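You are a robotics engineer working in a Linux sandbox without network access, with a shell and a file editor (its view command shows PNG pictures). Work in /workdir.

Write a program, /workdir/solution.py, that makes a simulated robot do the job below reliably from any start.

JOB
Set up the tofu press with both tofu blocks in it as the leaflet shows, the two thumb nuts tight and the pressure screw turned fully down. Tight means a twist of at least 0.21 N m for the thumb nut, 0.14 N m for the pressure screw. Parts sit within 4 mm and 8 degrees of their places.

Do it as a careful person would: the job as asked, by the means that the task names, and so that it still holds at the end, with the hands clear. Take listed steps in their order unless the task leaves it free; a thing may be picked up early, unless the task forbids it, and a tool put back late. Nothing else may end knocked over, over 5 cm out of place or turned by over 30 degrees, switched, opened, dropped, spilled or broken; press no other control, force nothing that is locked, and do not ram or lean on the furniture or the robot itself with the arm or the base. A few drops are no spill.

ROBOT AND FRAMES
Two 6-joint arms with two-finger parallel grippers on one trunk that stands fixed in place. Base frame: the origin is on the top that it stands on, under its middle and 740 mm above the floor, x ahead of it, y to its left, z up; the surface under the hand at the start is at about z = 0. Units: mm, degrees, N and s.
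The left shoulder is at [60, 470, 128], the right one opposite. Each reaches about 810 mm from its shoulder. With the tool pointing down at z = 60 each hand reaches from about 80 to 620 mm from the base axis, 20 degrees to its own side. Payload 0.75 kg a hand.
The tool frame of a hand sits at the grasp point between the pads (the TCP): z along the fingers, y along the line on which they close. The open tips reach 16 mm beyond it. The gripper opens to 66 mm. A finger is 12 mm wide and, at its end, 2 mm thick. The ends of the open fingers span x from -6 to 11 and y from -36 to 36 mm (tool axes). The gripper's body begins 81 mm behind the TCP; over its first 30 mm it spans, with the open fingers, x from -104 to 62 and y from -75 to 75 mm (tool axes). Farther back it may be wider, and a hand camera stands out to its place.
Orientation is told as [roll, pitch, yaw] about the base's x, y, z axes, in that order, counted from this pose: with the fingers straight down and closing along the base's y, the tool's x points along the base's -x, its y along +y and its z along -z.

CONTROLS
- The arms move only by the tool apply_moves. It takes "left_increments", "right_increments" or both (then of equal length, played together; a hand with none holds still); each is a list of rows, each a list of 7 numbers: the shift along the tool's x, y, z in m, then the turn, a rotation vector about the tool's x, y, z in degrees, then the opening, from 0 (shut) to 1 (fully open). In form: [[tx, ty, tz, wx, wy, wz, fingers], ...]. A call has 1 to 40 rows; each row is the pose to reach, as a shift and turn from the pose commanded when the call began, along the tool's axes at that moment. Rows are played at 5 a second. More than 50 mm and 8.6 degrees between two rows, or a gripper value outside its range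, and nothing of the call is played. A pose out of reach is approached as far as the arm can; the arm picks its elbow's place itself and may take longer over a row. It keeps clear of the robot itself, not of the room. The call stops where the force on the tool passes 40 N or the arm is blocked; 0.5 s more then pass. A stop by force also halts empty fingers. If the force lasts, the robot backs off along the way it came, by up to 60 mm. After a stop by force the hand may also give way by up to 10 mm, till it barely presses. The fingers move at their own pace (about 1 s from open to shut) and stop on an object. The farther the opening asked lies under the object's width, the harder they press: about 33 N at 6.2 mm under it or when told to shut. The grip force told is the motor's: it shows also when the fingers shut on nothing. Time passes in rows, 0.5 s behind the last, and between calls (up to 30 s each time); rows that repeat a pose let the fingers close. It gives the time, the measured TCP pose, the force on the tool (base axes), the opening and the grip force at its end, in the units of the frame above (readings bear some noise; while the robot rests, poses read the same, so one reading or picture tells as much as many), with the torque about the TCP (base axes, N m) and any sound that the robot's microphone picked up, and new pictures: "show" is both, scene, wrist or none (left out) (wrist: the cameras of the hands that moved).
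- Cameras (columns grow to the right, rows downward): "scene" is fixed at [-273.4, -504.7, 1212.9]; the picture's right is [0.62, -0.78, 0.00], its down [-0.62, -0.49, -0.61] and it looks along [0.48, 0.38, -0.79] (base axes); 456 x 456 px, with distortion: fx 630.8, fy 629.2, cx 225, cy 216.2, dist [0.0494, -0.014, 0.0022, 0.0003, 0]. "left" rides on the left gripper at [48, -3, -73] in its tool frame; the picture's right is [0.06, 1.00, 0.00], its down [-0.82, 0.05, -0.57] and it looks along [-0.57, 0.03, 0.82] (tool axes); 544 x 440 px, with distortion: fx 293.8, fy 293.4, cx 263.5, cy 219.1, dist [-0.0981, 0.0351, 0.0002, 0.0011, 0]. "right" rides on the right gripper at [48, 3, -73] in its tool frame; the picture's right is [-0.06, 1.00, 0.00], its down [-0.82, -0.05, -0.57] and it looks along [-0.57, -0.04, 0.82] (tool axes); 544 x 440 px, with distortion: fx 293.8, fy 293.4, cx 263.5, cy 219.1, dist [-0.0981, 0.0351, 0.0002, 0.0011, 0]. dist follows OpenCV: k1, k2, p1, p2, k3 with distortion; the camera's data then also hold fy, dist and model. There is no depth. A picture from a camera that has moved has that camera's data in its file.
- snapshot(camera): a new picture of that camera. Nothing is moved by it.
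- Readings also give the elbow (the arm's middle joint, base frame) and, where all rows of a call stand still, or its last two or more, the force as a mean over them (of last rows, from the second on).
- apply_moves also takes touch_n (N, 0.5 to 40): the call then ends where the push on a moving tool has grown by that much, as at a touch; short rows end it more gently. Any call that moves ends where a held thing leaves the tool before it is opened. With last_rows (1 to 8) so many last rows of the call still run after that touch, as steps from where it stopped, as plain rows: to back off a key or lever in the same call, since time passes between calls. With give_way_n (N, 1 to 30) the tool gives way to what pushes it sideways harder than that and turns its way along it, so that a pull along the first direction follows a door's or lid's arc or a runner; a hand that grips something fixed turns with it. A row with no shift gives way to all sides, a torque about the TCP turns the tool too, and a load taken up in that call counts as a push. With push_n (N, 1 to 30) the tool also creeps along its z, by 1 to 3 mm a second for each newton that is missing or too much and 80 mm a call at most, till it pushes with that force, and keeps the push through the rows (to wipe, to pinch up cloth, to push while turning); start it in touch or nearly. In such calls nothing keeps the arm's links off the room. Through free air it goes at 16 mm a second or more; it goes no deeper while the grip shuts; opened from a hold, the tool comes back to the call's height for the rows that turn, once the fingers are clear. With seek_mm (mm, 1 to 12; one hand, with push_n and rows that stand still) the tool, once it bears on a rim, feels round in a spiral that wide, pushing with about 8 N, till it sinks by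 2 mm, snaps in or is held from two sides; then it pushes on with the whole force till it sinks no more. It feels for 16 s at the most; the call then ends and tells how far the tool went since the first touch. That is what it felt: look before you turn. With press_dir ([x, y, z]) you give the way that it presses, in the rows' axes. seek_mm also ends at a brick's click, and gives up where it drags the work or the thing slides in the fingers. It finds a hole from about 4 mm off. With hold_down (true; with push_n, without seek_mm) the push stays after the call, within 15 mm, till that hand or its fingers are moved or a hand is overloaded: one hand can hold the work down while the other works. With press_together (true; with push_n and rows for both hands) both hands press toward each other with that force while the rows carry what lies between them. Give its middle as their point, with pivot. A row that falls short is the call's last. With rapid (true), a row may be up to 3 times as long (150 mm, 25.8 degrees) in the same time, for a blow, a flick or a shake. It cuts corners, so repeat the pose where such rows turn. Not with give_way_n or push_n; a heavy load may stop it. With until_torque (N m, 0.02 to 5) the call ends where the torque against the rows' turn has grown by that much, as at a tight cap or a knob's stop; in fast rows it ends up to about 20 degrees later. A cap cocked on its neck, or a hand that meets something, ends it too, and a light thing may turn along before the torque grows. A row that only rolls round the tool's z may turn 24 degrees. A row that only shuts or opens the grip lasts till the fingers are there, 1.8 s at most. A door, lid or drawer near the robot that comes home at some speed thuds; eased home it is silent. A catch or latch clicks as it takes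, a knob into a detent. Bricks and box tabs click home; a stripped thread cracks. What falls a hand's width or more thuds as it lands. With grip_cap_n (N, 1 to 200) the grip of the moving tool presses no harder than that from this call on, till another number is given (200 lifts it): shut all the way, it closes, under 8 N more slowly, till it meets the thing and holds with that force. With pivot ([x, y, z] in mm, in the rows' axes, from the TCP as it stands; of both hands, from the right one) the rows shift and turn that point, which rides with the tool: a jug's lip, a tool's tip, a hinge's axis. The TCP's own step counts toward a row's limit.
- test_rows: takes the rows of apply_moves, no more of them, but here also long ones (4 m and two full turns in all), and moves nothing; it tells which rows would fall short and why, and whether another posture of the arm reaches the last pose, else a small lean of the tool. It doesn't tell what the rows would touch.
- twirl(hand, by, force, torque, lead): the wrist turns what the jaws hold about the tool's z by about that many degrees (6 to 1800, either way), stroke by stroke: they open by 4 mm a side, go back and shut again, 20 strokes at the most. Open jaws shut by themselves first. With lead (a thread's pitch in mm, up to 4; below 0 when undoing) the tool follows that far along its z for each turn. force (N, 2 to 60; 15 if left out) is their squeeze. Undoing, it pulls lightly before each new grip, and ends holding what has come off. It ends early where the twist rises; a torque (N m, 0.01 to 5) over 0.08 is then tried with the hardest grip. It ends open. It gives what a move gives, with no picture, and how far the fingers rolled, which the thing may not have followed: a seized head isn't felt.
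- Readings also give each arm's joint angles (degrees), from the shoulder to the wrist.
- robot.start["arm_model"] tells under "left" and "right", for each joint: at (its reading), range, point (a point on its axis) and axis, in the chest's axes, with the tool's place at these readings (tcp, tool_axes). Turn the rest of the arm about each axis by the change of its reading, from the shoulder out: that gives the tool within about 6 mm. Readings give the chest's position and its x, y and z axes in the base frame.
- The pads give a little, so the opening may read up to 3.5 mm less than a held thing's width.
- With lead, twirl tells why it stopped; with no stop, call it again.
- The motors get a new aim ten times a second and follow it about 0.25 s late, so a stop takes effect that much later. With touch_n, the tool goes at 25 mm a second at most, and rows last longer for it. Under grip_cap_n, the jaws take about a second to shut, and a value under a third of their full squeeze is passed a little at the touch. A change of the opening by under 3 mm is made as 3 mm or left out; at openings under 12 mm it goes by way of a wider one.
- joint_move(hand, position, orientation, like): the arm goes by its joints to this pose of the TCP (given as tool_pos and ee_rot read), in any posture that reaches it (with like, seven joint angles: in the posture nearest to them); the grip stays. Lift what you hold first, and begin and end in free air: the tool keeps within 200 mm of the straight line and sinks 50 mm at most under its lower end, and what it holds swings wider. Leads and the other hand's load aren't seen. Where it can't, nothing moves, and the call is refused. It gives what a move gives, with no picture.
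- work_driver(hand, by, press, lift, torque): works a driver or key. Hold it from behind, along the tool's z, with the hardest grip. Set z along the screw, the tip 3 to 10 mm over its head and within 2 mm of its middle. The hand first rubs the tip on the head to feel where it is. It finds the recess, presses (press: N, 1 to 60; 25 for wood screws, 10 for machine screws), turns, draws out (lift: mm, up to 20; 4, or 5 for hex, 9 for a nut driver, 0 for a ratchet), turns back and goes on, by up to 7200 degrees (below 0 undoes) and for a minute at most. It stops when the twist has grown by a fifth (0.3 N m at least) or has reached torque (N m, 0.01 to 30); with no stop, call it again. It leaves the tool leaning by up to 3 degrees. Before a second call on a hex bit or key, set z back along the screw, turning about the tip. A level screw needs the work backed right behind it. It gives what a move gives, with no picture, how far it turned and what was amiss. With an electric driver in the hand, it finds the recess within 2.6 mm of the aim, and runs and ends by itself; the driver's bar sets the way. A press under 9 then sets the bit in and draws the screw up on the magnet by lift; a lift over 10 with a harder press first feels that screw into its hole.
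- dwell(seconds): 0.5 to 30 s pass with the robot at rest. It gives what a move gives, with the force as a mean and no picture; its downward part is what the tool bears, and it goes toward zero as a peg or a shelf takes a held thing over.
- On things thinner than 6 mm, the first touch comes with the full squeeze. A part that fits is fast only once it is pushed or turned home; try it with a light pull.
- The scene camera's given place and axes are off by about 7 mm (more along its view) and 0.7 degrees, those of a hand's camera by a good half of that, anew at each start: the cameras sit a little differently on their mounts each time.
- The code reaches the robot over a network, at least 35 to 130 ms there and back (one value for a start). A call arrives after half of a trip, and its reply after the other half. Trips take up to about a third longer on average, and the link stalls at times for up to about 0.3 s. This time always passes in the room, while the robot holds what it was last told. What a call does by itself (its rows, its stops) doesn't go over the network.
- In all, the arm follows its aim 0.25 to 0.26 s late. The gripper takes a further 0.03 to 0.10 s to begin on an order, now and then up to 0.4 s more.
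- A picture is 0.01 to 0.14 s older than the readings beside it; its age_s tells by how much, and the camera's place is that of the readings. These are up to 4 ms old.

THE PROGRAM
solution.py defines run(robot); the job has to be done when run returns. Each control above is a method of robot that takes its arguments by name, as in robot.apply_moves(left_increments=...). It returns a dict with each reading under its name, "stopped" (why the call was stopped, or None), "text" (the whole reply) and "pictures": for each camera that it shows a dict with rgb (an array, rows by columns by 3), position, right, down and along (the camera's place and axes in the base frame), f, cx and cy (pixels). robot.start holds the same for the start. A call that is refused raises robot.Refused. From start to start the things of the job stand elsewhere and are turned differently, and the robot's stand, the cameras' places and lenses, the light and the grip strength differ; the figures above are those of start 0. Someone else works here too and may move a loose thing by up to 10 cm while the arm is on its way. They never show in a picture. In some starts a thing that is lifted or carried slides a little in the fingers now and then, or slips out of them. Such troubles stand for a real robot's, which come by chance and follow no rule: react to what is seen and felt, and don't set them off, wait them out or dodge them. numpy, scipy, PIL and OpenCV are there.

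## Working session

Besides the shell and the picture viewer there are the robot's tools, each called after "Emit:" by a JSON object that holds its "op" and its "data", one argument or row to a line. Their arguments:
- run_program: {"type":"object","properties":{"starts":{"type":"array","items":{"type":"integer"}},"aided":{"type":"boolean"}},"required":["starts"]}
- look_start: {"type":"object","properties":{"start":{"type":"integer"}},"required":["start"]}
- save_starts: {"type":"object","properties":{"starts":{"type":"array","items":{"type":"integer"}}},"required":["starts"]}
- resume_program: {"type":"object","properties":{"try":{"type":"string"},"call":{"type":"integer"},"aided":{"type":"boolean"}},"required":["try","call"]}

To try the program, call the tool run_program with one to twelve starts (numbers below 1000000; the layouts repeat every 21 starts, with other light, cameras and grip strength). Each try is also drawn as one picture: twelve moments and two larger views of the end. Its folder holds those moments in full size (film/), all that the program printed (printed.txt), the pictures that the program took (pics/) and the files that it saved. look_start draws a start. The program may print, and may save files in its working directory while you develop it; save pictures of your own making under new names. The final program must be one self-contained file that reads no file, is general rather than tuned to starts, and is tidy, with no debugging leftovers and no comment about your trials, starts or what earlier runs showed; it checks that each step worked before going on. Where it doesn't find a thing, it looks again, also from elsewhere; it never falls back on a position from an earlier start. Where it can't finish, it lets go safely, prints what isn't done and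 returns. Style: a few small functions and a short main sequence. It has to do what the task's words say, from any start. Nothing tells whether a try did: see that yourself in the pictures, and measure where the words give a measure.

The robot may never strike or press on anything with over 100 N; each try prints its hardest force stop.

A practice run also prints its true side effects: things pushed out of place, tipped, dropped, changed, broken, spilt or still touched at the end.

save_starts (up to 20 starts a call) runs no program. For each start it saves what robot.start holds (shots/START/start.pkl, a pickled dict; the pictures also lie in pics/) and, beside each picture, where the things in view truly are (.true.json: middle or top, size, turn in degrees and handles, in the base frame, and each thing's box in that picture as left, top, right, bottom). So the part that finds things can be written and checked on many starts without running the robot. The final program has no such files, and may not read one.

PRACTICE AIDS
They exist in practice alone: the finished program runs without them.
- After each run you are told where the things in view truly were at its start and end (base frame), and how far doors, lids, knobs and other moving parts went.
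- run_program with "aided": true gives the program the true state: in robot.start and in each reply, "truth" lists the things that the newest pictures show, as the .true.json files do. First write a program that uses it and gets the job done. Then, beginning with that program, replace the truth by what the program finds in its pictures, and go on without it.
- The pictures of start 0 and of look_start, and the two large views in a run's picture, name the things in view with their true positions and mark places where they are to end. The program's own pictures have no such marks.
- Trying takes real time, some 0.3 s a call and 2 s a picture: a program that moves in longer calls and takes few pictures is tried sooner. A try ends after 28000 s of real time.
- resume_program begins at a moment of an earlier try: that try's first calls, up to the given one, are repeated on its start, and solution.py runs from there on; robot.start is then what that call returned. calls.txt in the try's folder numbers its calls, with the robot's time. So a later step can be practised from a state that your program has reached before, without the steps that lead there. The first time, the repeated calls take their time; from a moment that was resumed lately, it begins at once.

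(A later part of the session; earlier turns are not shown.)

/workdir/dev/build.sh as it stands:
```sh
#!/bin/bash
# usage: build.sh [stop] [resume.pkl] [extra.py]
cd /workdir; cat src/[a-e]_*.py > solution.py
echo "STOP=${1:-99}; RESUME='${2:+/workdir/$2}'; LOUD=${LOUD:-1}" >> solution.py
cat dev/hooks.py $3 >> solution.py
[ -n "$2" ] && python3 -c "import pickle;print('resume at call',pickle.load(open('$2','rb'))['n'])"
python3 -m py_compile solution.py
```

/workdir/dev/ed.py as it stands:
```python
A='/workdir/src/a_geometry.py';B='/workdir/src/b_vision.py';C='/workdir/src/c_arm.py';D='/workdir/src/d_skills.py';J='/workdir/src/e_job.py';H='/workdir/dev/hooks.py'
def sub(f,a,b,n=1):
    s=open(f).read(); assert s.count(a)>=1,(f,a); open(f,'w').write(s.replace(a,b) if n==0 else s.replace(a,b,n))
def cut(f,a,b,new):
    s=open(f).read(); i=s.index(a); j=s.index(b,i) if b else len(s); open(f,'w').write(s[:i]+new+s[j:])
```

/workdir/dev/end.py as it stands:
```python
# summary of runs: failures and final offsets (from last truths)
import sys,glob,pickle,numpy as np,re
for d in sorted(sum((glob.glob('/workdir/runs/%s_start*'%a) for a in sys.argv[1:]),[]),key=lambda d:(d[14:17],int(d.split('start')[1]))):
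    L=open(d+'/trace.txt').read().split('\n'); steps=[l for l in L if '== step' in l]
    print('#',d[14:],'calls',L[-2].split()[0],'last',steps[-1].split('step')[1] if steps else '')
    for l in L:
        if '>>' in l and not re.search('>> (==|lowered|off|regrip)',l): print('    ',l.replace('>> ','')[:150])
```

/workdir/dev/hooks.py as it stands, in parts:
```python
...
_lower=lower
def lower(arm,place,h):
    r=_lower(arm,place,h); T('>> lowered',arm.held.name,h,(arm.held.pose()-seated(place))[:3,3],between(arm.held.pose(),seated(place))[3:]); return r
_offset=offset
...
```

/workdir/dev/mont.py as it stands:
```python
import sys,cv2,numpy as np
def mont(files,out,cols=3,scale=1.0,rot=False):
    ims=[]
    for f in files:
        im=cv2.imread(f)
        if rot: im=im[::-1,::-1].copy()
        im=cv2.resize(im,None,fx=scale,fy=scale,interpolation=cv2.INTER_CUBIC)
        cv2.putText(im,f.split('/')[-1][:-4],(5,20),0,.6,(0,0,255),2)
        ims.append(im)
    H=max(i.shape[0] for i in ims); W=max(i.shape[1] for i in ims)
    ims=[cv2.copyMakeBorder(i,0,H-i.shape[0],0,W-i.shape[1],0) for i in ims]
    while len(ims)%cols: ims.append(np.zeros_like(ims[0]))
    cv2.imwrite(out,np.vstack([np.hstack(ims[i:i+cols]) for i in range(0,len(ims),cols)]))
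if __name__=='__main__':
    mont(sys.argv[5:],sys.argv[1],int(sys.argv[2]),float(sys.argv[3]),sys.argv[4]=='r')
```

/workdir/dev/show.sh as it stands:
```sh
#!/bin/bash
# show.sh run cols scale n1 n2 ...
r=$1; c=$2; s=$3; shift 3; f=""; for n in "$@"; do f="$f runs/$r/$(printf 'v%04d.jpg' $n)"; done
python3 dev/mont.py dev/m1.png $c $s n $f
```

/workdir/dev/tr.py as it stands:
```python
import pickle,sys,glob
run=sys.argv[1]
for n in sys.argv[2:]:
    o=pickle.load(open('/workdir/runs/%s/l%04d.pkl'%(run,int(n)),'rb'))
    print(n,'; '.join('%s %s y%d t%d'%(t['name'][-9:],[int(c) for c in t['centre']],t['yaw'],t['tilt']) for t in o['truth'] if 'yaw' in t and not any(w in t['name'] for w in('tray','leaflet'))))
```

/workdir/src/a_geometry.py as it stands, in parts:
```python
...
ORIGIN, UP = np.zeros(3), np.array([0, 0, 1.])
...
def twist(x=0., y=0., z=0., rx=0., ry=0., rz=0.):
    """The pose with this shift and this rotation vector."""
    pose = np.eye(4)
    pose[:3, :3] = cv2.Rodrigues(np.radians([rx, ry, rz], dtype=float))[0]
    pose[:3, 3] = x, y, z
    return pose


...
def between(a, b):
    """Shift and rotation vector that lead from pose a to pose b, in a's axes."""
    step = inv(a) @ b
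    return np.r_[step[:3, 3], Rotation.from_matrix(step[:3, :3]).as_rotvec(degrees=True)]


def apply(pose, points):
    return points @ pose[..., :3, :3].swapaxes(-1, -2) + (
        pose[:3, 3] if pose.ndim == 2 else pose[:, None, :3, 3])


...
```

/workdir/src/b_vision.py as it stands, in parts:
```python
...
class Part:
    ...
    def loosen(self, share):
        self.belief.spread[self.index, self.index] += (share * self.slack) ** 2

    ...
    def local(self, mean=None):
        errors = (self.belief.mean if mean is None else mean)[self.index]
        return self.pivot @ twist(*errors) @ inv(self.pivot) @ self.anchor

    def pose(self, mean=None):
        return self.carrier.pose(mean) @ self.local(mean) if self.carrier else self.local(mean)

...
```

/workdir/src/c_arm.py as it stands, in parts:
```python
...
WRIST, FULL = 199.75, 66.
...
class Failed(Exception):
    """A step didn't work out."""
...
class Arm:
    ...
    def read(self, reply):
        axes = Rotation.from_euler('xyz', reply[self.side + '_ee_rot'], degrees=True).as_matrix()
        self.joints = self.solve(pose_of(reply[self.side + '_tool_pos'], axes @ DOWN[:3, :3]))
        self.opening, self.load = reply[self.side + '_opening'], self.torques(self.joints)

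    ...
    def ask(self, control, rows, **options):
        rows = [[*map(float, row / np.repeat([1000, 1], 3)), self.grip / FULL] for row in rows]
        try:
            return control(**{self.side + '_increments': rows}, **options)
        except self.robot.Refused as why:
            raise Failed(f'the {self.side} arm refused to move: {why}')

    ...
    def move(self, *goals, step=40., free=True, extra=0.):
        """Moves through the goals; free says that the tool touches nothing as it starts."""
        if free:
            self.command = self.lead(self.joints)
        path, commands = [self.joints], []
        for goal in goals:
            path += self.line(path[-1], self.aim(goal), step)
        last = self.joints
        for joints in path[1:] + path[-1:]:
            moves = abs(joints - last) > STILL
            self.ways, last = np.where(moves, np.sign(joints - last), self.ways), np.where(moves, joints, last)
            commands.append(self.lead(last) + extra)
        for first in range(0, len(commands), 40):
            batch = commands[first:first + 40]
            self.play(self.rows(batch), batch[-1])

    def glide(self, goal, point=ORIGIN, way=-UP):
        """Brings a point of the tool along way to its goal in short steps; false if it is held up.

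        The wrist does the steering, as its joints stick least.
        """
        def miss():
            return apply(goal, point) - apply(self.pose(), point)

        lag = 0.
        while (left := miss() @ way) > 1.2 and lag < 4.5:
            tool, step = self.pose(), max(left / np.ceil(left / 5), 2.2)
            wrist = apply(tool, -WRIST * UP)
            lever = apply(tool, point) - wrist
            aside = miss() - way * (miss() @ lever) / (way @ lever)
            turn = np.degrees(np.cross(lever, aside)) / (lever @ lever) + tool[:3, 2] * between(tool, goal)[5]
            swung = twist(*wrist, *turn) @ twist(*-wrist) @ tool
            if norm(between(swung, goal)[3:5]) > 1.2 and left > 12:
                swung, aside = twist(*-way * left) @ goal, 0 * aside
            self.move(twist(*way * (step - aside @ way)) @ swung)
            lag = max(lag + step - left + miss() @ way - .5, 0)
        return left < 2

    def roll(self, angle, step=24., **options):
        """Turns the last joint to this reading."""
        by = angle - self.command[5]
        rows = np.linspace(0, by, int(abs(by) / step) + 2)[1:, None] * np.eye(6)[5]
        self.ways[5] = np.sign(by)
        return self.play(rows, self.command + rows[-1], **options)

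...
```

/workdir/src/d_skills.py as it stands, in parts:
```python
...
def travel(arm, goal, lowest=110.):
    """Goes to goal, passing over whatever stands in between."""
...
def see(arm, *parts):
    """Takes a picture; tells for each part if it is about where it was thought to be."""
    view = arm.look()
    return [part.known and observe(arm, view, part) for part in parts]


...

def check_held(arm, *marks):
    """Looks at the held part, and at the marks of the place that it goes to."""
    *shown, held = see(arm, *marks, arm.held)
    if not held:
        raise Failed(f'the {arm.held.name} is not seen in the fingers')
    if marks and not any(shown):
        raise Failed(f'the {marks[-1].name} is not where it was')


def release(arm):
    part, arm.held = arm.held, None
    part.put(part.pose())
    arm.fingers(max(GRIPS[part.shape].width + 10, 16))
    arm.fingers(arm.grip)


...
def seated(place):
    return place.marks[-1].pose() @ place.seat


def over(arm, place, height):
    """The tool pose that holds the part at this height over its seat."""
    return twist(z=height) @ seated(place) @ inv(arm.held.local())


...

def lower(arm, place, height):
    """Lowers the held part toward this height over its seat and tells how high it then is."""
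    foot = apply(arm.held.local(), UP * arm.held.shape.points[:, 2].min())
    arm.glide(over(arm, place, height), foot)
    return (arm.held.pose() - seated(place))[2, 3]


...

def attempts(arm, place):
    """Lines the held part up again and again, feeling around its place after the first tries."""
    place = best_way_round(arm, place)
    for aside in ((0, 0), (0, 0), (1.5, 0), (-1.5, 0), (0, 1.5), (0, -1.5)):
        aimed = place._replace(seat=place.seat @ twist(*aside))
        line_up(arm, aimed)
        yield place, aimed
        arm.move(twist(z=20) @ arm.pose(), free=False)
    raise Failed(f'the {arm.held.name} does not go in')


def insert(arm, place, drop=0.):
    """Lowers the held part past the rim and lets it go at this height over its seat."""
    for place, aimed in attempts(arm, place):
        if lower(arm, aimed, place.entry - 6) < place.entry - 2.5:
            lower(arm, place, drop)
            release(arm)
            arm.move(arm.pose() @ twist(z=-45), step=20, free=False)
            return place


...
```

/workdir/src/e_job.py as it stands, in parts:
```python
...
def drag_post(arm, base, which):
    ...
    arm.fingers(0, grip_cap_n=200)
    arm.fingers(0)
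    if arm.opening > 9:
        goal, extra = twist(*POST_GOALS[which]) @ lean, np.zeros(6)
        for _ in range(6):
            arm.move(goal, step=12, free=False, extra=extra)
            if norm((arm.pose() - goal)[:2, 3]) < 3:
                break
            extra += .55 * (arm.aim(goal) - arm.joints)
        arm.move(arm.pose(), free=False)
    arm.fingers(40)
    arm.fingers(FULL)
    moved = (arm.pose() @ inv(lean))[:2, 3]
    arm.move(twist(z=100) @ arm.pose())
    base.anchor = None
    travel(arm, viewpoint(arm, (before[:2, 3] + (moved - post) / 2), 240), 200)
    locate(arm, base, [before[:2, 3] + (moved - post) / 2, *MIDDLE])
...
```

```bash
cd /workdir; t(){ awk -v a=$2 -v b=$3 '$1>=a && $1<=b' runs/$1/trace.txt | grep -v bias | cut -c1-${4:-150}; }; t 037_start1 113 125 | grep -v apply; echo; t 037_start3 100 136 | grep -v apply; echo; t 037_start2 15 24; python3 dev/tr.py 037_start3 135 | cut -c1-200; dev/show.sh 037_start1 2 .7 117 124
```

```text
115    obs mold True r0.71 s0.76/194 r0.73 s0.79/189 shift [-1.  -0.1  0.1 -0.1  0.8 -0.1] at [364.6 415.6  45.8]
116 test every row is in reach
118    obs base True r0.51 s0.82/70 r0.48 shift [ 0.1  0.  -0.   0.   0.  -0.1] at [246.   -9.1   1. ]
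118    obs mold True r0.66 s0.59/188 r0.69 s0.76/187 shift [ 0.9  0.5 -0.3  0.7 -1.4  0.2] at [244.5  -9.3  80.6]
123    glide True [ 0.1 -0.4  1.8] [ 0.4  0.2 -0.2]
123 >> lowered mold 21 [-0.1  0.4 19.2] [ 0.4 -0.2  0.2]
124    obs base False r0.45 r0.40 shift [ 0.  0.  0. -0. -0. -0.] at [246.   -9.1   1. ]
124    obs mold True r0.71 s0.70/185 r0.66 s0.64/210 shift [-0.   0.  -0.1 -0.   0.  -0. ] at [246.   -9.1  45.9]
124 >> mold: the base is not where it was

101    obs mold True r0.73 s0.91/209 shift [-0.5 -0.1  0.1  0.   0.5 -0.1] at [372.2 307.3  43.7]
102 test every row is in reach
104    obs base True r0.55 s0.93/58 shift [ 0.1 -0.4 -0.  -0.  -0.  -0. ] at [237.1  -7.4  -0.2]
104    obs mold True r0.74 s0.70/207 r0.75 s0.80/204 shift [ 0.1  0.1 -0.   0.1 -0.2  0. ] at [234.1  -7.1  79.2]
110    glide True [-0.3 -1.4  3.4] [ 0.1 -0.3 -0. ]
110 >> lowered mold 21 [ 0.3  1.4 17.6] [0.1 0.3 0. ]
111    obs base False r0.46 r0.48 shift [-0.  0.  0.  0. -0. -0.] at [237.1  -7.4  -0.2]
111    obs mold True r0.73 s0.71/206 r0.75 s0.89/191 shift [ 0.5  0.4 -0.3  0.5 -0.9  0.2] at [236.6  -6.6  42.9]
111 >> mold: the base is not where it was
113    obs mold True r0.74 s0.83/210 r0.72 s0.80/233 shift [-0.  0.  0.  0.  0. -0.] at [236.1  -4.9  91.5]
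115 test every row is in reach
117    obs base True r0.58 s0.91/82 shift [-0.1  0.2 -0.  -0.   0.  -0. ] at [237.2  -7.6  -0.2]
117    obs mold True r0.73 s0.80/208 r0.71 s0.77/212 shift [-0.  0. -0.  0.  0. -0.] at [238.2  -8.6  84.5]
123    glide True [-1.  -0.5  3.4] [ 0.3  0.4 -0.1]
123 >> lowered mold 21 [ 1.   0.5 17.6] [ 0.3 -0.4  0.2]
124    obs base True r0.50 s0.80/71 r0.48 s0.82/71 shift [-0.2  0.1 -0.  -0.   0.  -0. ] at [237.3  -7.7  -0.2]
124    obs mold True r0.73 s0.82/209 r0.72 s0.79/209 shift [ 0. -0. -0. -0.  0. -0.] at [237.8  -7.3  43.3]
128    glide True [-0.3 -1.7  2.5] [0.6 0.4 0. ]
128 >> lowered mold 9 [0.3 1.7 6.5] [ 0.6 -0.4  0. ]
130    glide True [-0.5  3.  -1.1] [-0.2  0.4 -0.1]
130 >> lowered mold 0.0 [ 0.5 -3.   1.1] [-0.2 -0.4  0.1]
135    obs base True r0.61 s0.79/217 r0.60 s0.78/217 shift [-0.2 -0.4  0.   0.  -0.  -0. ] at [237.6  -7.4  -0.2]
135    obs mold True r0.73 s0.82/319 r0.74 s0.75/329 shift [ 0.   3.2  0.7  0.2  0.  -0.3] at [237.4 -10.5  26.5]
135 >> off mold [ 0.   3.2  0.7  0.2  0.  -0.3]
135 >> mold: the mold does not sit right

15 apply l [224.4  -9.1  91.6] F [1.4 0.3 5.7] M -0.15 op 14.8 21.9 {'grip_cap_n': 200}
16 apply l [224.4  -9.1  91.6] F [1.6 0.5 4.5] M -0.16 op 14.8 22.1 
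17 apply l [184.3  -2.8  91.3] F [12.7 -6.9 -1.3] M -0.09 op 14.8 21.9 
18 apply l [169.2  -2.8  91.2] F [11.7 -0.7  1.4] M 0.05 op 14.8 22.3 
19 apply l [163.5  -4.9  91.2] F [12.1  2.7 -1.3] M -0.07 op 14.8 21.9 
20 apply l [162.6  -5.6  91.1] F [14.5  4.5  8.8] M 0.22 op 14.8 21.8 
21 apply l [158.8  -6.5  91.2] F [15.3  3.7  9.2] M 0.11 op 14.8 21.8 
22 apply l [154.3  -7.6  91. ] F [15.4  2.8  6.5] M 0.05 op 14.8 21.7 
23 >> base: the left arm refused to move: row 1 steps farther than a row can; nothing moved
24 apply l [147.   -9.2  90.7] F [14.3  1.2  7.6] M 0.0 op 30.0 6.8 
135 ress base [241, -5, 71] y177 t0; drip pan [240, -6, 32] y177 t0; tofu mold [241, -8, 57] y-3 t0; ofu block [469, 355, 24] y-90 t0; ofu block [438, 216, 24] y-90 t0; ing plate [257, -286, 19] y-93 [ WARN:0@0.006] global loadsave.cpp:275 findDecoder imread_('runs/037_start1/v0117.jpg'): can't open/read file: check file path/integrity
Traceback (most recent call last):
  File "/workdir/dev/mont.py", line 15, in <module>
    mont(sys.argv[5:],sys.argv[1],int(sys.argv[2]),float(sys.argv[3]),sys.argv[4]=='r')
    ~~~~^^^^^^^^^^^^^^^^^^^^^^^^^^^^^^^^^^^^^^^^^^^^^^^^^^^^^^^^^^^^^^^^^^^^^^^^^^^^^^^
  File "/workdir/dev/mont.py", line 7, in mont
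    im=cv2.resize(im,None,fx=scale,fy=scale,interpolation=cv2.INTER_CUBIC)
cv2.error: OpenCV(4.12.0) /io/opencv/modules/imgproc/src/resize.cpp:4208: error: (-215:Assertion failed) !ssize.empty() in function 'resize'
```

```bash
cd /workdir; cat > dev/t.sh <<'E'
#!/bin/bash
# t.sh run from to [width]
awk -v a=$2 -v b=$3 '$1>=a && $1<=b' /workdir/runs/$1/trace.txt | grep -v bias | cut -c1-${4:-150}
E
chmod +x dev/t.sh; dev/show.sh 037_start1 2 .8 118 124; dev/t.sh 037_start3 124 134 | grep apply; dev/t.sh 037_start3 117 123 | grep apply
```

```text
125 apply l [234.5 -43.6 100.4] F [-0.5  0.2 -0.8] M -0.05 op 4.1 33.0 
126 apply l [236.1 -44.3  99. ] F [ 1.5 -3.7  2.2] M 0.08 op 4.1 33.1 
127 apply l [234.9 -45.8  97.3] F [ 0.9 -1.6  2.4] M -0.07 op 4.1 32.8 
128 apply l [235.7 -43.4  92.4] F [-1.5  3.3 -0.1] M -0.04 op 4.1 33.3 
129 apply l [235.6 -46.   89.1] F [0.7 0.4 0.1] M 0.05 op 4.1 32.8 
130 apply l [235.8 -47.1  87.5] F [ 2.8 -8.1  7.2] M 0.05 op 4.1 32.7 
131 apply l [236.9 -45.6  87.1] F [0.4 0.2 1.3] M 0.07 op 16.0 0.1 
132 apply l [236.8 -45.5  86.9] F [ 1.2 -0.7  0.5] M 0.06 op 16.0 0.0 
133 apply l [236.6 -45.8 127.9] F [-1.7  6.6 -2.1] M 0.04 op 16.0 0.1 
134 apply l [236.7 -45.7 128.7] F [-1.3  6.5 -1.6] M -0.01 op 66.0 0.1 
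118 apply l [234.6 -43.9 118.7] F [  3.8 -13.6   0. ] M 0.12 op 4.1 33.2 
119 apply l [235.  -44.6 116.8] F [ 2.9 -7.8 -1. ] M -0.06 op 4.1 33.3 
120 apply l [236.3 -45.5 114.6] F [ 2.5 -8.8  1.3] M -0.09 op 4.1 32.9 
121 apply l [235.5 -44.3 109.3] F [ 2.8 -7.7  0.5] M 0.1 op 4.1 32.6 
122 apply l [234.4 -44.7 109.4] F [ 0.7 -4.2 -1. ] M -0.03 op 4.1 33.1 
123 apply l [236.  -44.1 103.7] F [  4.  -11.8   0.1] M -0.06 op 4.1 33.1 
```

View /workdir/dev/m1.png

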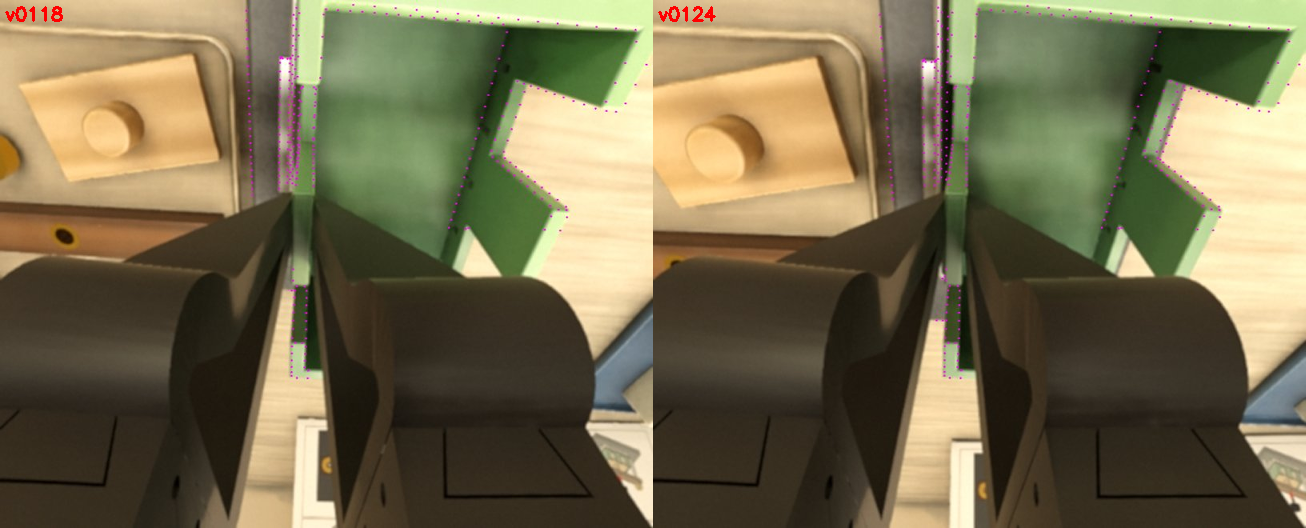

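```bash
cd /workdir; python3 - <<'E'
exec(open('dev/ed.py').read())
sub(C,"self.grip / FULL] for row","min(self.grip / FULL, 1)] for row")
sub(C,"""        for first in range(0, len(commands), 40):""","""        commands[:0] = np.linspace(self.command, commands[0], 2 + int(abs(commands[0] - self.command).max() / 4))[1:-1]
        for first in range(0, len(commands), 40):""")
cut(C,"    def glide(","    def roll(",'''    def miss(self, goal, point):
        return apply(goal, point) - apply(self.pose(), point)

    def steer(self, goal, point, way, step):
        """Takes a step along way while the wrist, whose joints stick least, keeps the point on course."""
        tool, miss = self.pose(), self.miss(goal, point)
        wrist = apply(tool, -WRIST * UP)
        lever = apply(tool, point) - wrist
        aside = miss - way * (miss @ lever) / (way @ lever)
        turn = np.degrees(np.cross(lever, aside)) / (lever @ lever) + tool[:3, 2] * between(tool, goal)[5]
        swung = twist(*wrist, *turn) @ twist(*-wrist) @ tool
        if norm(between(swung, goal)[3:5]) > 1.2 and miss @ way > 12:
            swung, aside = twist(*-way * (miss @ way)) @ goal, 0 * aside
        self.move(twist(*way * (step - aside @ way)) @ swung)

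    def glide(self, goal, point=ORIGIN, way=-UP):
        """Brings a point of the tool along way to its goal in short steps; false if it is held up."""
        lag = 0.
        while (left := self.miss(goal, point) @ way) > 1.2 and lag < 4.5:
            step = max(left / np.ceil(left / 5), 2.2)
            self.steer(goal, point, way, step)
            lag = max(lag + step - left + self.miss(goal, point) @ way - .5, 0)
        return left < 2

''')
cut(D,"def check_held","def release",'''def check_held(arm, *marks):
    """Looks at the held part; tells if any of these other parts is seen too."""
    *shown, held = see(arm, *marks, arm.held)
    if not held:
        raise Failed(f'the {arm.held.name} is not seen in the fingers')
    return any(shown)


''')
cut(D,"def lower(","def attempts",'''def lower(arm, place, height, trims=0):
    """Lowers the held part toward this height over its seat and tells how high it then is."""
    goal, foot = over(arm, place, height), apply(arm.held.local(), UP * arm.held.shape.points[:, 2].min())
    arm.glide(goal, foot)
    for _ in range(trims):
        if norm(arm.miss(goal, foot)[:2]) > .8:
            arm.steer(goal, foot, -UP, 0)
    return (arm.held.pose() - seated(place))[2, 3]


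def line_up(arm, place):
    """Brings the held part just over the rim, looking twice on the way."""
    place.marks[0].loosen(.2)
    aslant = over(arm, place, 0)[2, 2] > -.9
    travel(arm, over(arm, place, place.entry + 38) @ twist(z=-15 * aslant, ry=28 * aslant))
    if not check_held(arm, *place.marks):
        arm.move(twist(z=70) @ arm.pose())
        arm.move(arm.pose() @ twist(y=np.copysign(60, arm.held.local()[1, 3])))
        if not check_held(arm, *place.marks):
            raise Failed(f'the {place.marks[-1].name} is not where it was')
        travel(arm, over(arm, place, place.entry + 38))
    arm.move(over(arm, place, place.entry + 22))
    lower(arm, place, place.entry + 6)
    check_held(arm, *place.marks)


''')
sub(D,"            lower(arm, place, drop)\n","            lower(arm, place, drop, 2)\n")
sub(J,"extra += .55 *","extra += .75 *")
sub(H,"def lower(arm,place,h):\n    r=_lower(arm,place,h)","def lower(arm,place,h,*a):\n    r=_lower(arm,place,h,*a)")
E
LOUD=0 dev/build.sh
```

```text
(no output)
```

Emit:
{"op": "run_program", "data": {
  "starts": [0,2,3],
  "aided": true
}}

```text
start 0: the program ran to its end; ended at 894 s after 495 calls; force stops 0; side effects: none; picture: runs/038_start0/film.png
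truly, at the start (base frame, mm): tofu press base middle [290.0, 47.0, 71.0], turned -14.0 degrees; drip pan middle [257.0, 359.0, 14.0], turned 81.0 degrees; tofu mold middle [366.0, 327.0, 35.0], turned -90.0 degrees; tofu block middle [461.0, 372.0, 24.0], turned -90.0 degrees; tofu block middle [471.0, 295.0, 24.0], turned -139.0 degrees; pressing plate middle [263.0, -250.0, 19.0], turned -90.0 degrees; cross bar middle [333.0, -250.0, 12.0], turned -90.0 degrees; nylon washer middle [431.0, -180.0, 15.0], turned -90.0 degrees; nylon washer middle [431.0, -240.0, 15.0], turned -90.0 degrees; thumb nut middle [497.0, -170.0, 12.0], turned 57.0 degrees; thumb nut middle [385.0, -218.0, 12.0], turned 11.0 degrees; pressure screw middle [513.0, -337.0, 24.0], turned 29.0 degrees; blue prep tray middle [358.0, 317.0, 6.0], turned -90.0 degrees; beige prep tray middle [366.0, -250.0, 15.0], turned -90.0 degrees; tofu press leaflet middle [641.0, -15.0, 133.0], turned -91.0 degrees; napkin middle [322.0, 564.0, 17.0], its own corners [[263.0, 627.0, 1.0], [244.0, 487.0, 1.0], [401.0, 498.0, 1.0], [384.0, 644.0, 1.0]], 25% lying open
truly, at the end (base frame, mm): tofu press base middle [241.0, -8.0, 71.0], turned 0.0 degrees; drip pan middle [241.0, -9.0, 32.0], turned 180.0 degrees; tofu mold middle [241.0, -8.0, 57.0], turned -1.0 degrees; tofu block middle [267.0, -9.0, 54.0], turned 179.0 degrees; tofu block middle [215.0, -8.0, 54.0], turned -1.0 degrees; pressing plate middle [241.0, -8.0, 89.0], turned -1.0 degrees; cross bar middle [241.0, -8.0, 120.0], turned 180.0 degrees; nylon washer middle [333.0, -8.0, 133.0], turned -12.0 degrees; nylon washer middle [324.0, -22.0, 130.0], turned -24.0 degrees; thumb nut middle [497.0, -170.0, 12.0], turned 57.0 degrees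; thumb nut middle [385.0, -218.0, 12.0], turned 11.0 degrees; pressure screw middle [512.0, -335.0, 24.0], turned 118.0 degrees; beige prep tray middle [366.0, -250.0, 15.0], turned -90.0 degrees; napkin middle [322.0, 564.0, 17.0], its own corners [[263.0, 627.0, 1.0], [244.0, 487.0, 1.0], [401.0, 498.0, 1.0], [384.0, 644.0, 1.0]], 25% lying open; blue prep tray middle [358.0, 317.0, 6.0], turned -90.0 degrees; tofu press leaflet middle [641.0, -15.0, 133.0], turned -91.0 degrees

start 2: the program ran to its end; ended at 1124 s after 575 calls; force stops 0; side effects: none; picture: runs/038_start2/film.png
truly, at the start (base frame, mm): tofu press base middle [315.0, -2.0, 71.0], turned -175.0 degrees; drip pan middle [248.0, 300.0, 14.0], turned -82.0 degrees; tofu mold middle [360.0, 274.0, 35.0], turned 103.0 degrees; tofu block middle [419.0, 397.0, 24.0], turned 7.0 degrees; tofu block middle [450.0, 283.0, 24.0], turned -82.0 degrees; pressing plate middle [258.0, -239.0, 19.0], turned -93.0 degrees; cross bar middle [328.0, -243.0, 12.0], turned -93.0 degrees; nylon washer middle [429.0, -178.0, 15.0], turned -93.0 degrees; nylon washer middle [426.0, -237.0, 15.0], turned -93.0 degrees; thumb nut middle [417.0, -348.0, 12.0], turned -172.0 degrees; thumb nut middle [479.0, -240.0, 12.0], turned -93.0 degrees; pressure screw middle [472.0, -305.0, 24.0], turned -136.0 degrees; beige prep tray middle [361.0, -244.0, 15.0], turned -93.0 degrees; blue prep tray middle [343.0, 303.0, 6.0], turned -82.0 degrees; tofu press leaflet middle [650.0, 92.0, 133.0], turned -90.0 degrees
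truly, at the end (base frame, mm): tofu press base middle [245.0, -9.0, 71.0], turned -179.0 degrees; drip pan middle [245.0, -9.0, 32.0], turned 1.0 degrees; tofu mold middle [244.0, -9.0, 57.0], turned -179.0 degrees; tofu block middle [218.0, -8.0, 54.0], turned 1.0 degrees; tofu block middle [269.0, -10.0, 54.0], turned -180.0 degrees; pressing plate middle [244.0, -9.0, 89.0], turned 1.0 degrees; cross bar middle [245.0, -8.0, 120.0], turned -179.0 degrees; nylon washer middle [429.0, -178.0, 15.0], turned -93.0 degrees; nylon washer middle [329.0, -47.0, 24.0], turned -26.0 degrees; thumb nut middle [417.0, -348.0, 12.0], turned -172.0 degrees; thumb nut middle [479.0, -240.0, 12.0], turned -93.0 degrees; pressure screw middle [473.0, -307.0, 24.0], turned -48.0 degrees; napkin middle [322.0, 564.0, 17.0], its own corners [[263.0, 627.0, 1.0], [244.0, 487.0, 1.0], [401.0, 498.0, 1.0], [384.0, 644.0, 1.0]], 25% lying open; blue prep tray middle [343.0, 303.0, 6.0], turned -82.0 degrees; beige prep tray middle [361.0, -244.0, 15.0], turned -93.0 degrees; tofu press leaflet middle [650.0, 92.0, 133.0], turned -90.0 degrees

start 3: the program ran to its end; ended at 329 s after 229 calls; force stops 0; side effects: tp mold is still touched; picture: runs/038_start3/film.png
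truly, at the start (base frame, mm): tofu press base middle [328.0, 19.0, 71.0], turned 115.0 degrees; drip pan middle [268.0, 310.0, 14.0], turned 89.0 degrees; tofu mold middle [374.0, 310.0, 35.0], turned -90.0 degrees; tofu block middle [469.0, 355.0, 24.0], turned -90.0 degrees; tofu block middle [438.0, 216.0, 24.0], turned -90.0 degrees; pressing plate middle [257.0, -286.0, 19.0], turned -93.0 degrees; cross bar middle [327.0, -290.0, 12.0], turned -93.0 degrees; nylon washer middle [429.0, -225.0, 15.0], turned -93.0 degrees; nylon washer middle [426.0, -285.0, 15.0], turned -93.0 degrees; thumb nut middle [497.0, -213.0, 12.0], turned 131.0 degrees; thumb nut middle [483.0, -382.0, 12.0], turned -6.0 degrees; pressure screw middle [517.0, -275.0, 20.0], turned -176.0 degrees; blue prep tray middle [366.0, 300.0, 6.0], turned -90.0 degrees; beige prep tray middle [360.0, -292.0, 15.0], turned -93.0 degrees; tofu press leaflet middle [648.0, -24.0, 133.0], turned -90.0 degrees
truly, at the end (base frame, mm): tofu press base middle [238.0, -4.0, 71.0], turned 177.0 degrees; drip pan middle [239.0, -4.0, 36.0], turned 179.0 degrees; tofu mold middle [258.0, 2.0, 90.0], turned -2.0 degrees; tofu block middle [281.0, 4.0, 75.0], turned -2.0 degrees; tofu block middle [438.0, 216.0, 24.0], turned -90.0 degrees; pressing plate middle [257.0, -286.0, 19.0], turned -93.0 degrees; cross bar middle [327.0, -290.0, 12.0], turned -93.0 degrees; nylon washer middle [429.0, -225.0, 15.0], turned -93.0 degrees; nylon washer middle [426.0, -285.0, 15.0], turned -93.0 degrees; thumb nut middle [497.0, -213.0, 12.0], turned 131.0 degrees; thumb nut middle [483.0, -382.0, 12.0], turned -6.0 degrees; pressure screw middle [517.0, -275.0, 20.0], turned -176.0 degrees; beige prep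 tray middle [360.0, -292.0, 15.0], turned -93.0 degrees; blue prep tray middle [366.0, 300.0, 6.0], turned -90.0 degrees; tofu press leaflet middle [648.0, -24.0, 133.0], turned -90.0 degrees
```

```bash
cd /workdir; python3 dev/end.py $(ls runs | tail -1 | cut -c1-3)
```

```text
# 038_start0 calls 495 last  8 first washer
     137 first tofu block: the left arm was stopped: stopped in row 2 (left hand): the held thing left the tool; the commanded pose is now the measured one
     198 second tofu block: the left arm was stopped: stopped in row 2 (left hand): the held thing left the tool; the commanded pose is now the measured on
     352 first washer: the washer is not seen in the fingers
     392 first washer: the washer is no longer there
     443 first washer: the washer is not seen in the fingers
     493 first washer: the right arm has no way to reach there
# 038_start2 calls 575 last  8 first washer
     89 mold: the mold is no longer there
     111 mold: the left arm was stopped: stopped in row 9 (left hand): the held thing left the tool; the commanded pose is now the measured one
     168 first tofu block: the left arm was stopped: stopped in row 2 (left hand): the held thing left the tool; the commanded pose is now the measured one
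     230 second tofu block: the left arm was stopped: stopped in row 2 (left hand): the held thing left the tool; the commanded pose is now the measured on
     384 first washer: the washer is not seen in the fingers
     449 first washer: the washer is nowhere to be seen
     511 first washer: the washer is nowhere to be seen
     573 first washer: the washer is nowhere to be seen
# 038_start3 calls 229 last  3 first tofu block
     177 first tofu block: the tofu block does not sit right
     196 first tofu block: the fingers shut to 61 mm on the tofu block
     215 first tofu block: the fingers shut to 65 mm on the tofu block
     226 first tofu block: the fingers could not get round the tofu block
```

```bash
cd /workdir; dev/t.sh 038_start0 128 160 175 | grep -v 'obs drip\|search' | head -50
```

```text
128    obs tofu block True r0.84 s1.00/66 shift [-0.   0.   0.1 -0.  -0.   0. ] at [467.5 294.8   4.9]
128    obs tofu block True r0.80 s1.00/32 shift [-0.  0.  0. -0.  0. -0.] at [457.4 371.    4.8]
129 apply l [468.8 292.3  70.6] F [-0.5  0.6  1.8] M 0.05 op 66.1 0.1 
130 apply l [468.9 292.7  67. ] F [0.5 1.  1.2] M -0.07 op 66.1 0.1 
131 apply l [469.  292.9  62.3] F [0.7 0.9 1.9] M -0.04 op 66.1 0.0 
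132 apply l [468.8 292.7  58.4] F [1.  0.5 3.1] M 0.0 op 66.1 0.0 
133 apply l [468.3 293.   53.4] F [1.6 0.2 2.5] M -0.01 op 66.1 0.0 
134 apply l [469.4 292.4  48.5] F [0.5 0.9 2.1] M -0.05 op 66.1 0.0 
134    glide True [-0.4  0.4  0.6] [ 0.3 -0.1  0.4]
135 apply l [468.8 292.9  47.7] F [0.4 0.1 1.5] M -0.03 op 57.1 0.0 {'grip_cap_n': 6}
136 apply l [468.3 292.8  47.4] F [-1.   2.   1.1] M -0.05 op 53.4 0.7 {'grip_cap_n': 6}
137 apply l [468.8 292.4  47.2] F [ 0.4 -0.1  1.7] M -0.03 op 48.7 0.1 {'grip_cap_n': 6} stopped in row 2 (left hand): the held thing left the tool; the commanded pose is now 
137 >> first tofu block: the left arm was stopped: stopped in row 2 (left hand): the held thing left the tool; the commanded pose is now the measured one
138 apply l [467.5 293.2  46.7] F [-3.1  0.6 -0.2] M -0.04 op 60.9 0.0 
139 apply l [470.2 291.8 100. ] F [-0.2 -0.7 -3.7] M 0.01 op 60.9 0.2 
140 apply r [ 258.4 -424.1  262.4] F [ 0.5  0.8 -0.6] M -0.02 op 66.1 0.1 
141 test every row is in reach
142 apply l [469.  293.6 111.6] F [ 0.5  0.  -3.1] M 0.1 op 66.1 0.0 
143    obs tofu block True r0.94 s0.85/66 r0.94 s1.00/66 shift [-0.1  0.  -0.1  0.1 -0.1  0.1] at [467.4 294.8   4.8]
143    obs tofu block True r0.84 s0.97/38 shift [ 0.  -0.1 -0.   0.  -0.   0. ] at [457.4 370.9   4.8]
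144 apply l [469.1 293.3  76.1] F [1.1 0.  1.3] M -0.07 op 66.1 0.1 
145    obs tofu block True r0.86 s0.82/66 r0.85 s0.98/66 shift [-0.9  0.1 -1.1 -0.  -0.5  0.5] at [466.7 294.1   3.7]
145    obs tofu block True r0.81 s1.00/33 shift [-0.  0.  0. -0.  0. -0.] at [457.4 370.9   4.8]
146 apply l [467.3 290.5  71.7] F [ 5.4 -2.1  0.1] M -0.07 op 66.1 0.0 
147 apply l [467.2 291.1  67.2] F [-0.3 -0.5  2.4] M 0.1 op 66.1 0.0 
148 apply l [467.5 291.3  62.1] F [1.  0.5 1.9] M -0.04 op 66.1 0.1 
149 apply l [468.3 291.4  58.1] F [ 1.8 -0.5  1.9] M 0.1 op 66.1 0.1 
150 apply l [466.9 291.4  53.7] F [1.1 0.  1.7] M 0.03 op 66.1 0.1 
151 apply l [468.  291.5  51.2] F [ 0.3 -0.4  2.8] M -0.06 op 66.1 0.2 
152 apply l [468.  291.8  47.5] F [0.5 0.  2.4] M 0.12 op 66.1 0.1 
152    glide True [-0.3 -0.2  0.1] [ 0.1 -0.8  0.2]
153 apply l [467.6 292.   45.5] F [2.3 0.1 1.5] M -0.04 op 56.0 0.0 {'grip_cap_n': 6}
154 apply l [466.2 291.8  45.2] F [-1.   0.1  1.8] M 0.0 op 52.2 0.8 {'grip_cap_n': 6}
155 apply l [466.6 291.7  45. ] F [0.9 0.1 2.1] M -0.02 op 49.6 1.3 {'grip_cap_n': 6}
156 apply l [466.4 292.   44.9] F [-0.3  0.4  2.6] M 0.01 op 47.6 2.9 {'grip_cap_n': 6}
157 apply l [466.7 291.7  83.7] F [ 0.7 -0.1 -4.8] M -0.03 op 45.8 3.5 
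158    obs tofu block True r0.63 s0.81/52 r0.63 s0.84/53 shift [-0.2  0.1  0.  -0.   0.5  0.5] at [466.  294.9  42.6]
159 test every row is in reach
160 apply l [215.2 -13.8 169.5] F [-2.8  9.5 -3.1] M -0.06 op 45.8 3.9 
```

```bash
cd /workdir; dev/t.sh 038_start3 150 177 175 | grep -v 'obs drip\|search' | head -50; python3 dev/tr.py 038_start3 177 | cut -c1-200
```

```text
150 apply l [208.9  -8.9 170.1] F [-1.2  8.9 -4.3] M -0.06 op 45.6 2.9 
151    obs base True r0.68 s0.84/208 r0.65 s0.85/211 shift [ 0.2 -0.1 -0.   0.   0.  -0. ] at [235.5  -6.6  -0.3]
151    obs mold True r0.70 s0.87/131 r0.69 s0.86/126 shift [-0.4 -0.  -0.1  0.  -0.1  0. ] at [235.3  -6.6  26.5]
151    obs tofu block True r0.74 s0.94/50 shift [ 0.   0.1  0.1  0.1 -0.1  0. ] at [207.6  -5.4 130.2]
152 apply l [210.2 -10.2 151.4] F [ 0.1 -2.1  0.4] M -0.1 op 45.6 3.5 
153 apply l [211.7  -8.6 144.5] F [ 0.1 -3.6  0.8] M 0.07 op 45.6 2.7 
154 apply l [211.1  -7.3 140.8] F [ 1.5 -3.   0.7] M -0.06 op 45.6 2.9 
155 apply l [210.6  -9.  140. ] F [-0.5 -1.1  1.8] M -0.07 op 45.6 2.7 
156 apply l [210.7  -8.9 137.4] F [ 0.7 -2.2  1.6] M 0.08 op 45.6 3.4 
157 apply l [212.1  -8.2 134.1] F [-1.  -1.8  0.9] M 0.08 op 45.6 3.7 
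157    glide True [-1.5 -0.5  0.2] [ 0.2  0.1 -0.1]
157 >> lowered tofu block 60 [ 1.5  0.5 59.8] [ 0.2 -0.1  0.1]
158    obs base True r0.67 s0.88/182 r0.68 s0.88/181 shift [-0.1  0.  -0.   0.   0.   0. ] at [235.5  -6.6  -0.3]
158    obs mold True r0.76 s0.93/188 shift [-0.   0.   0.1 -0.   0.  -0. ] at [235.4  -6.6  26.6]
158    obs tofu block True r0.79 s0.94/51 shift [ 0.  -0.   0.  -0.  -0.1  0. ] at [210.7  -4.3  94.2]
159 apply l [211.1  -9.6 131.9] F [-0.5 -1.5  1.3] M 0.03 op 45.6 3.1 
160 apply l [211.   -8.7 127. ] F [-1.  -1.   1.1] M 0.03 op 45.6 4.2 
161 apply l [210.9  -8.3 122.5] F [ 0.7 -1.3  2.2] M 0.05 op 45.6 3.5 
161    glide True [ 0.3 -0.3 -0. ] [-0.1 -0.3  0. ]
161 >> lowered tofu block 48 [-0.3  0.3 48. ] [-0.1  0.3 -0. ]
162 apply l [210.8  -8.  117.3] F [-0.8 -0.5  1.1] M 0.07 op 45.6 3.8 
163 apply l [211.2  -8.8 113. ] F [ 0.4 -0.7  1.4] M 0.08 op 45.6 3.7 
164 apply l [211.4  -8.8 109.2] F [ 0.2 -0.6  1. ] M -0.06 op 45.6 3.3 
165 apply l [211.1  -8.1 105.2] F [ 0.9 -0.6  0.9] M -0.07 op 45.6 2.9 
166 apply l [209.9  -9.   99.1] F [-0.8 -0.3  0.2] M 0.04 op 45.6 3.4 
167 apply l [211.6  -8.8  94.8] F [-0.2 -0.2  1.1] M 0.08 op 45.6 3.4 
168 apply l [211.3  -8.3  90.8] F [0.4 0.  1. ] M 0.06 op 45.6 3.8 
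169 apply l [211.3  -7.5  86.7] F [ 0.  -0.4  0.9] M 0.06 op 45.6 3.4 
170 apply l [210.2  -8.4  82.3] F [-0.1 -1.8  1. ] M 0.07 op 45.6 3.4 
170    glide True [0.8 0.3 0.2] [-0.4 -0.4  0.1]
171 apply l [211.6  -7.9  81.2] F [-0.4 -2.   1.3] M 0.08 op 45.6 3.5 
172 apply l [209.8  -6.4  79.3] F [-2.5  5.  -1.7] M 0.05 op 45.6 3.5 
172 >> lowered tofu block 8 [-1.4  2.2  4.9] [ 0.2  0.6 -0. ]
173 apply l [210.2  -6.8  79.2] F [-0.2  0.2  0.3] M 0.0 op 57.5 0.1 
174 apply l [210.2  -6.8  79.1] F [ 0.2 -0.3  1. ] M -0.01 op 57.5 0.0 
175 apply l [209.6  -6.3 121.2] F [ 0.4 -1.1 -3.5] M 0.05 op 57.5 0.1 
176 apply l [209.9  -6.3 121.7] F [ 0.5 -0.7 -2.5] M 0.02 op 65.6 0.0 
177    obs base True r0.73 s0.91/213 shift [-0.1 -0.  -0.  -0.   0.   0. ] at [235.6  -6.6  -0.3]
177    obs mold True r0.80 s0.88/379 r0.79 s0.90/380 shift [ 0.1 -0.  -0.  -0.  -0.  -0. ] at [235.1  -6.5  26.6]
177    obs tofu block True r0.85 s0.81/37 r0.84 s0.94/44 shift [ 1.  -2.9 -0.2  0.1  0.   0.4] at [208.3  -1.9  34.4]
177 >> off tofu block [ 1.  -2.9 -0.2  0.1  0.   0.4]
177 >> first tofu block: the tofu block does not sit right
177 ress base [238, -4, 71] y177 t0; drip pan [239, -5, 32] y177 t0; tofu mold [238, -4, 57] y-4 t0; ofu block [211, 0, 54] y-4 t0; ofu block [438, 216, 24] y-90 t0; ing plate [257, -286, 19] y-93 t0;
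```

```bash
cd /workdir; dev/t.sh 038_start0 330 356 165 | grep -v 'search' | grep -v 'obs [^w]'; ls runs/038_start0 | grep '^v03[3-5]' | tr '\n' ' '; dev/t.sh 038_start2 366 385 165 | grep -v 'search' | grep -v 'obs [^w]' | tail -14;  ls runs/038_start2 | grep '^v03[6-8]' | tr '\n' ' '
```

```text
330 apply r [245.  -10.2 130.6] F [1.1 1.1 2.5] M -0.06 op 42.3 0.1 
331 apply r [244.9 -10.3 130.4] F [ 0.8 -0.2  2.5] M -0.06 op 42.3 0.0 
332 apply r [244.  -10.1 169.9] F [-2.7 -6.1 -3.2] M -0.05 op 42.3 0.0 
333 apply r [244.  -10.  170.1] F [-2.2 -5.6 -1.3] M -0.04 op 66.1 0.1 
334 >> off cross bar [ 0.6 -0.4  1.3 -0.   0.1 -0.1]
334 >> == step 8 first washer
335 test every row is in reach
336 apply r [ 435.3 -241.9   88.5] F [-0.8  0.4  2. ] M -0.02 op 66.1 0.0 
337    obs washer True r0.82 s0.98/50 shift [-0.2  0.   0.9  0.  -0.   0.3] at [ 430.7 -237.8   11.7]
337    obs washer True r0.93 s0.93/46 shift [-3.7 -2.6  6.2  0.1 -0.  -0.3] at [ 430.8 -177.     9.6]
338 apply r [ 433.9 -241.2   53.7] F [ 0.  -0.2  3. ] M -0.01 op 42.0 0.1 
339    obs washer True r0.82 s1.00/50 shift [-0.   0.   0.3 -0.  -0.  -0.6] at [ 430.6 -237.8   11.8]
339    obs washer True r0.86 s0.97/31 shift [-0.3 -0.3  0.9  0.   0.   0.8] at [ 430.4 -177.4   10.7]
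340 apply r [ 434.6 -241.1   48.8] F [0.  1.7 1.5] M 0.1 op 36.0 0.0 
341 apply r [ 434.  -241.4   44.4] F [0.4 0.7 2.2] M 0.08 op 36.0 0.2 
342 apply r [ 433.8 -240.8   39.4] F [-0.4 -0.4  0.9] M -0.08 op 36.0 0.1 
343 apply r [ 434.2 -240.6   37. ] F [0.8 0.2 2. ] M -0.03 op 36.0 0.0 
344 apply r [ 434.5 -241.9   32.5] F [1.  0.9 1.8] M 0.0 op 36.0 0.1 
345 apply r [ 434.  -240.8   25.7] F [-0.3  0.4  1.7] M -0.04 op 36.0 0.1 
345    glide True [ 0.2 -0.1  1.8] [ 0.2 -0.3  0. ]
346 apply r [ 433.6 -240.7   24.8] F [2.1 1.2 3.7] M -0.02 op 22.3 32.5 {'grip_cap_n': 200}
347 apply r [ 433.6 -240.7   24.8] F [1.6 1.1 4.4] M -0.02 op 22.3 33.1 {'grip_cap_n': 200}
348 apply r [ 434.3 -240.6   65.9] F [ 3.   2.5 -2.5] M -0.02 op 22.3 33.7 
349    obs washer True r0.58 s0.71/37 r0.59 s0.74/38 shift [ 0.   0.   0.2 -0.1 -0.2 -0. ] at [ 430.9 -237.    53.4]
350 test every row is in reach
351 apply r [334.8  -9.7 193.1] F [-5.5 -9.7 -3.1] M -0.04 op 21.2 33.3 
352    obs washer False r0.29 r0.37 shift [ 0. -0. -0.  0.  0.  0.] at [332.1  -7.8 182.7]
352 >> first washer: the washer is not seen in the fingers
353 apply l [260.9 423.4 263.4] F [-0.5  0.  -0.5] M 0.01 op 65.8 0.0 
354 apply r [325.5 -23.5 228.2] F [-2.5 -4.1 -1.9] M 0.06 op 21.2 33.0 
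355    obs washer False r0.26 r0.30 shift [ 0. -0. -0.  0.  0.  0.] at [322.8 -21.9 219.3]
356 apply r [325.8 -22.8 229. ] F [1.5 2.8 1. ] M 0.07 op 34.2 0.0 
v0334.jpg v0337.jpg v0339.jpg v0349.jpg v0352.jpg v0355.jpg v0359.jpg 374 apply r [ 428.  -235.6   37.3] F [0.3 0.1 2.5] M 0.04 op 35.5 0.1 
375 apply r [ 427.3 -235.6   33. ] F [0.4 0.6 2.7] M -0.1 op 35.5 0.2 
376 apply r [ 425.5 -234.9   29.1] F [-1.1 -1.6  1.5] M 0.09 op 35.5 0.2 
377 apply r [ 428.3 -234.6   27.8] F [ 0.8 -0.6  1.8] M 0.06 op 35.5 0.0 
377    glide True [-0.9 -0.6  0.1] [0.1 0.5 0.2]
378 apply r [ 428.6 -234.9   27.6] F [1.3 1.2 3.7] M 0.07 op 22.0 22.1 {'grip_cap_n': 200}
379 apply r [ 428.6 -234.9   27.6] F [1.1 0.9 5.4] M 0.05 op 22.0 22.0 {'grip_cap_n': 200}
380 apply r [ 427.7 -235.4   66.3] F [ 0.1 -0.1 -4.7] M 0.01 op 22.0 22.3 
381    obs washer True r0.66 s0.81/37 r0.72 s0.85/38 shift [ 0.2 -0.   0.1  0.  -0.1  0. ] at [ 422.3 -239.3   52.6]
382 test every row is in reach
383 apply r [334.7  -2.4 195.5] F [ -5.3 -10.7  -4.1] M -0.09 op 22.0 22.2 
384    obs washer False r0.35 r0.39 shift [ 0.  0.  0. -0.  0.  0.] at [335.6  -9.7 182.9]
384 >> first washer: the washer is not seen in the fingers
385 apply l [259.  423.6 261.7] F [-0.4 -0.7  0.3] M -0.02 op 66.0 0.0 
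v0366.jpg v0369.jpg v0371.jpg v0381.jpg v0384.jpg v0387.jpg 
```

```bash
cd /workdir; cat > dev/crop.py <<'E'
# crop.py x0 y0 x1 y1 zoom cols run:n ...   (overlay crops, coordinates in source pixels)
import sys,cv2,numpy as np
x0,y0,x1,y1=[int(int(a)*1.5) for a in sys.argv[1:5]]; z=float(sys.argv[5])/1.5; cols=int(sys.argv[6]); ims=[]
for a in sys.argv[7:]:
    if ':' in a: run,a=a.split(':')
    im=cv2.resize(cv2.imread('/workdir/runs/%s/v%04d.jpg'%(run,int(a)))[y0:y1,x0:x1],None,fx=z,fy=z,interpolation=cv2.INTER_CUBIC)
    cv2.putText(im,run[:3]+run[9:]+':'+a,(3,15),0,.5,(0,0,255),1); ims.append(im)
while len(ims)%cols: ims.append(ims[0]*0)
cv2.imwrite('/workdir/dev/m1.png',np.vstack([np.hstack(ims[i:i+cols]) for i in range(0,len(ims),cols)]))
E
python3 dev/crop.py 190 90 330 230 2.8 4 038_start0:339 349 352 355 038_start2:371 381 384 387; python3 dev/tr.py 038_start0 349 352 355| grep -o 'on washer[^;]*'; python3 dev/tr.py 038_start2 381 384| grep -o 'on washer[^;]*'
```

```text
on washer [431, -180, 15] y-90 t0
on washer [432, -239, 56] y-90 t0
on washer [333, -9, 183] y-10 t1
on washer [324, -23, 220] y-10 t1
on washer [429, -178, 15] y-93 t0
on washer [425, -238, 54] y-93 t0
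on washer [429, -178, 15] y-93 t0
on washer [337, -9, 183] y-3 t1
```

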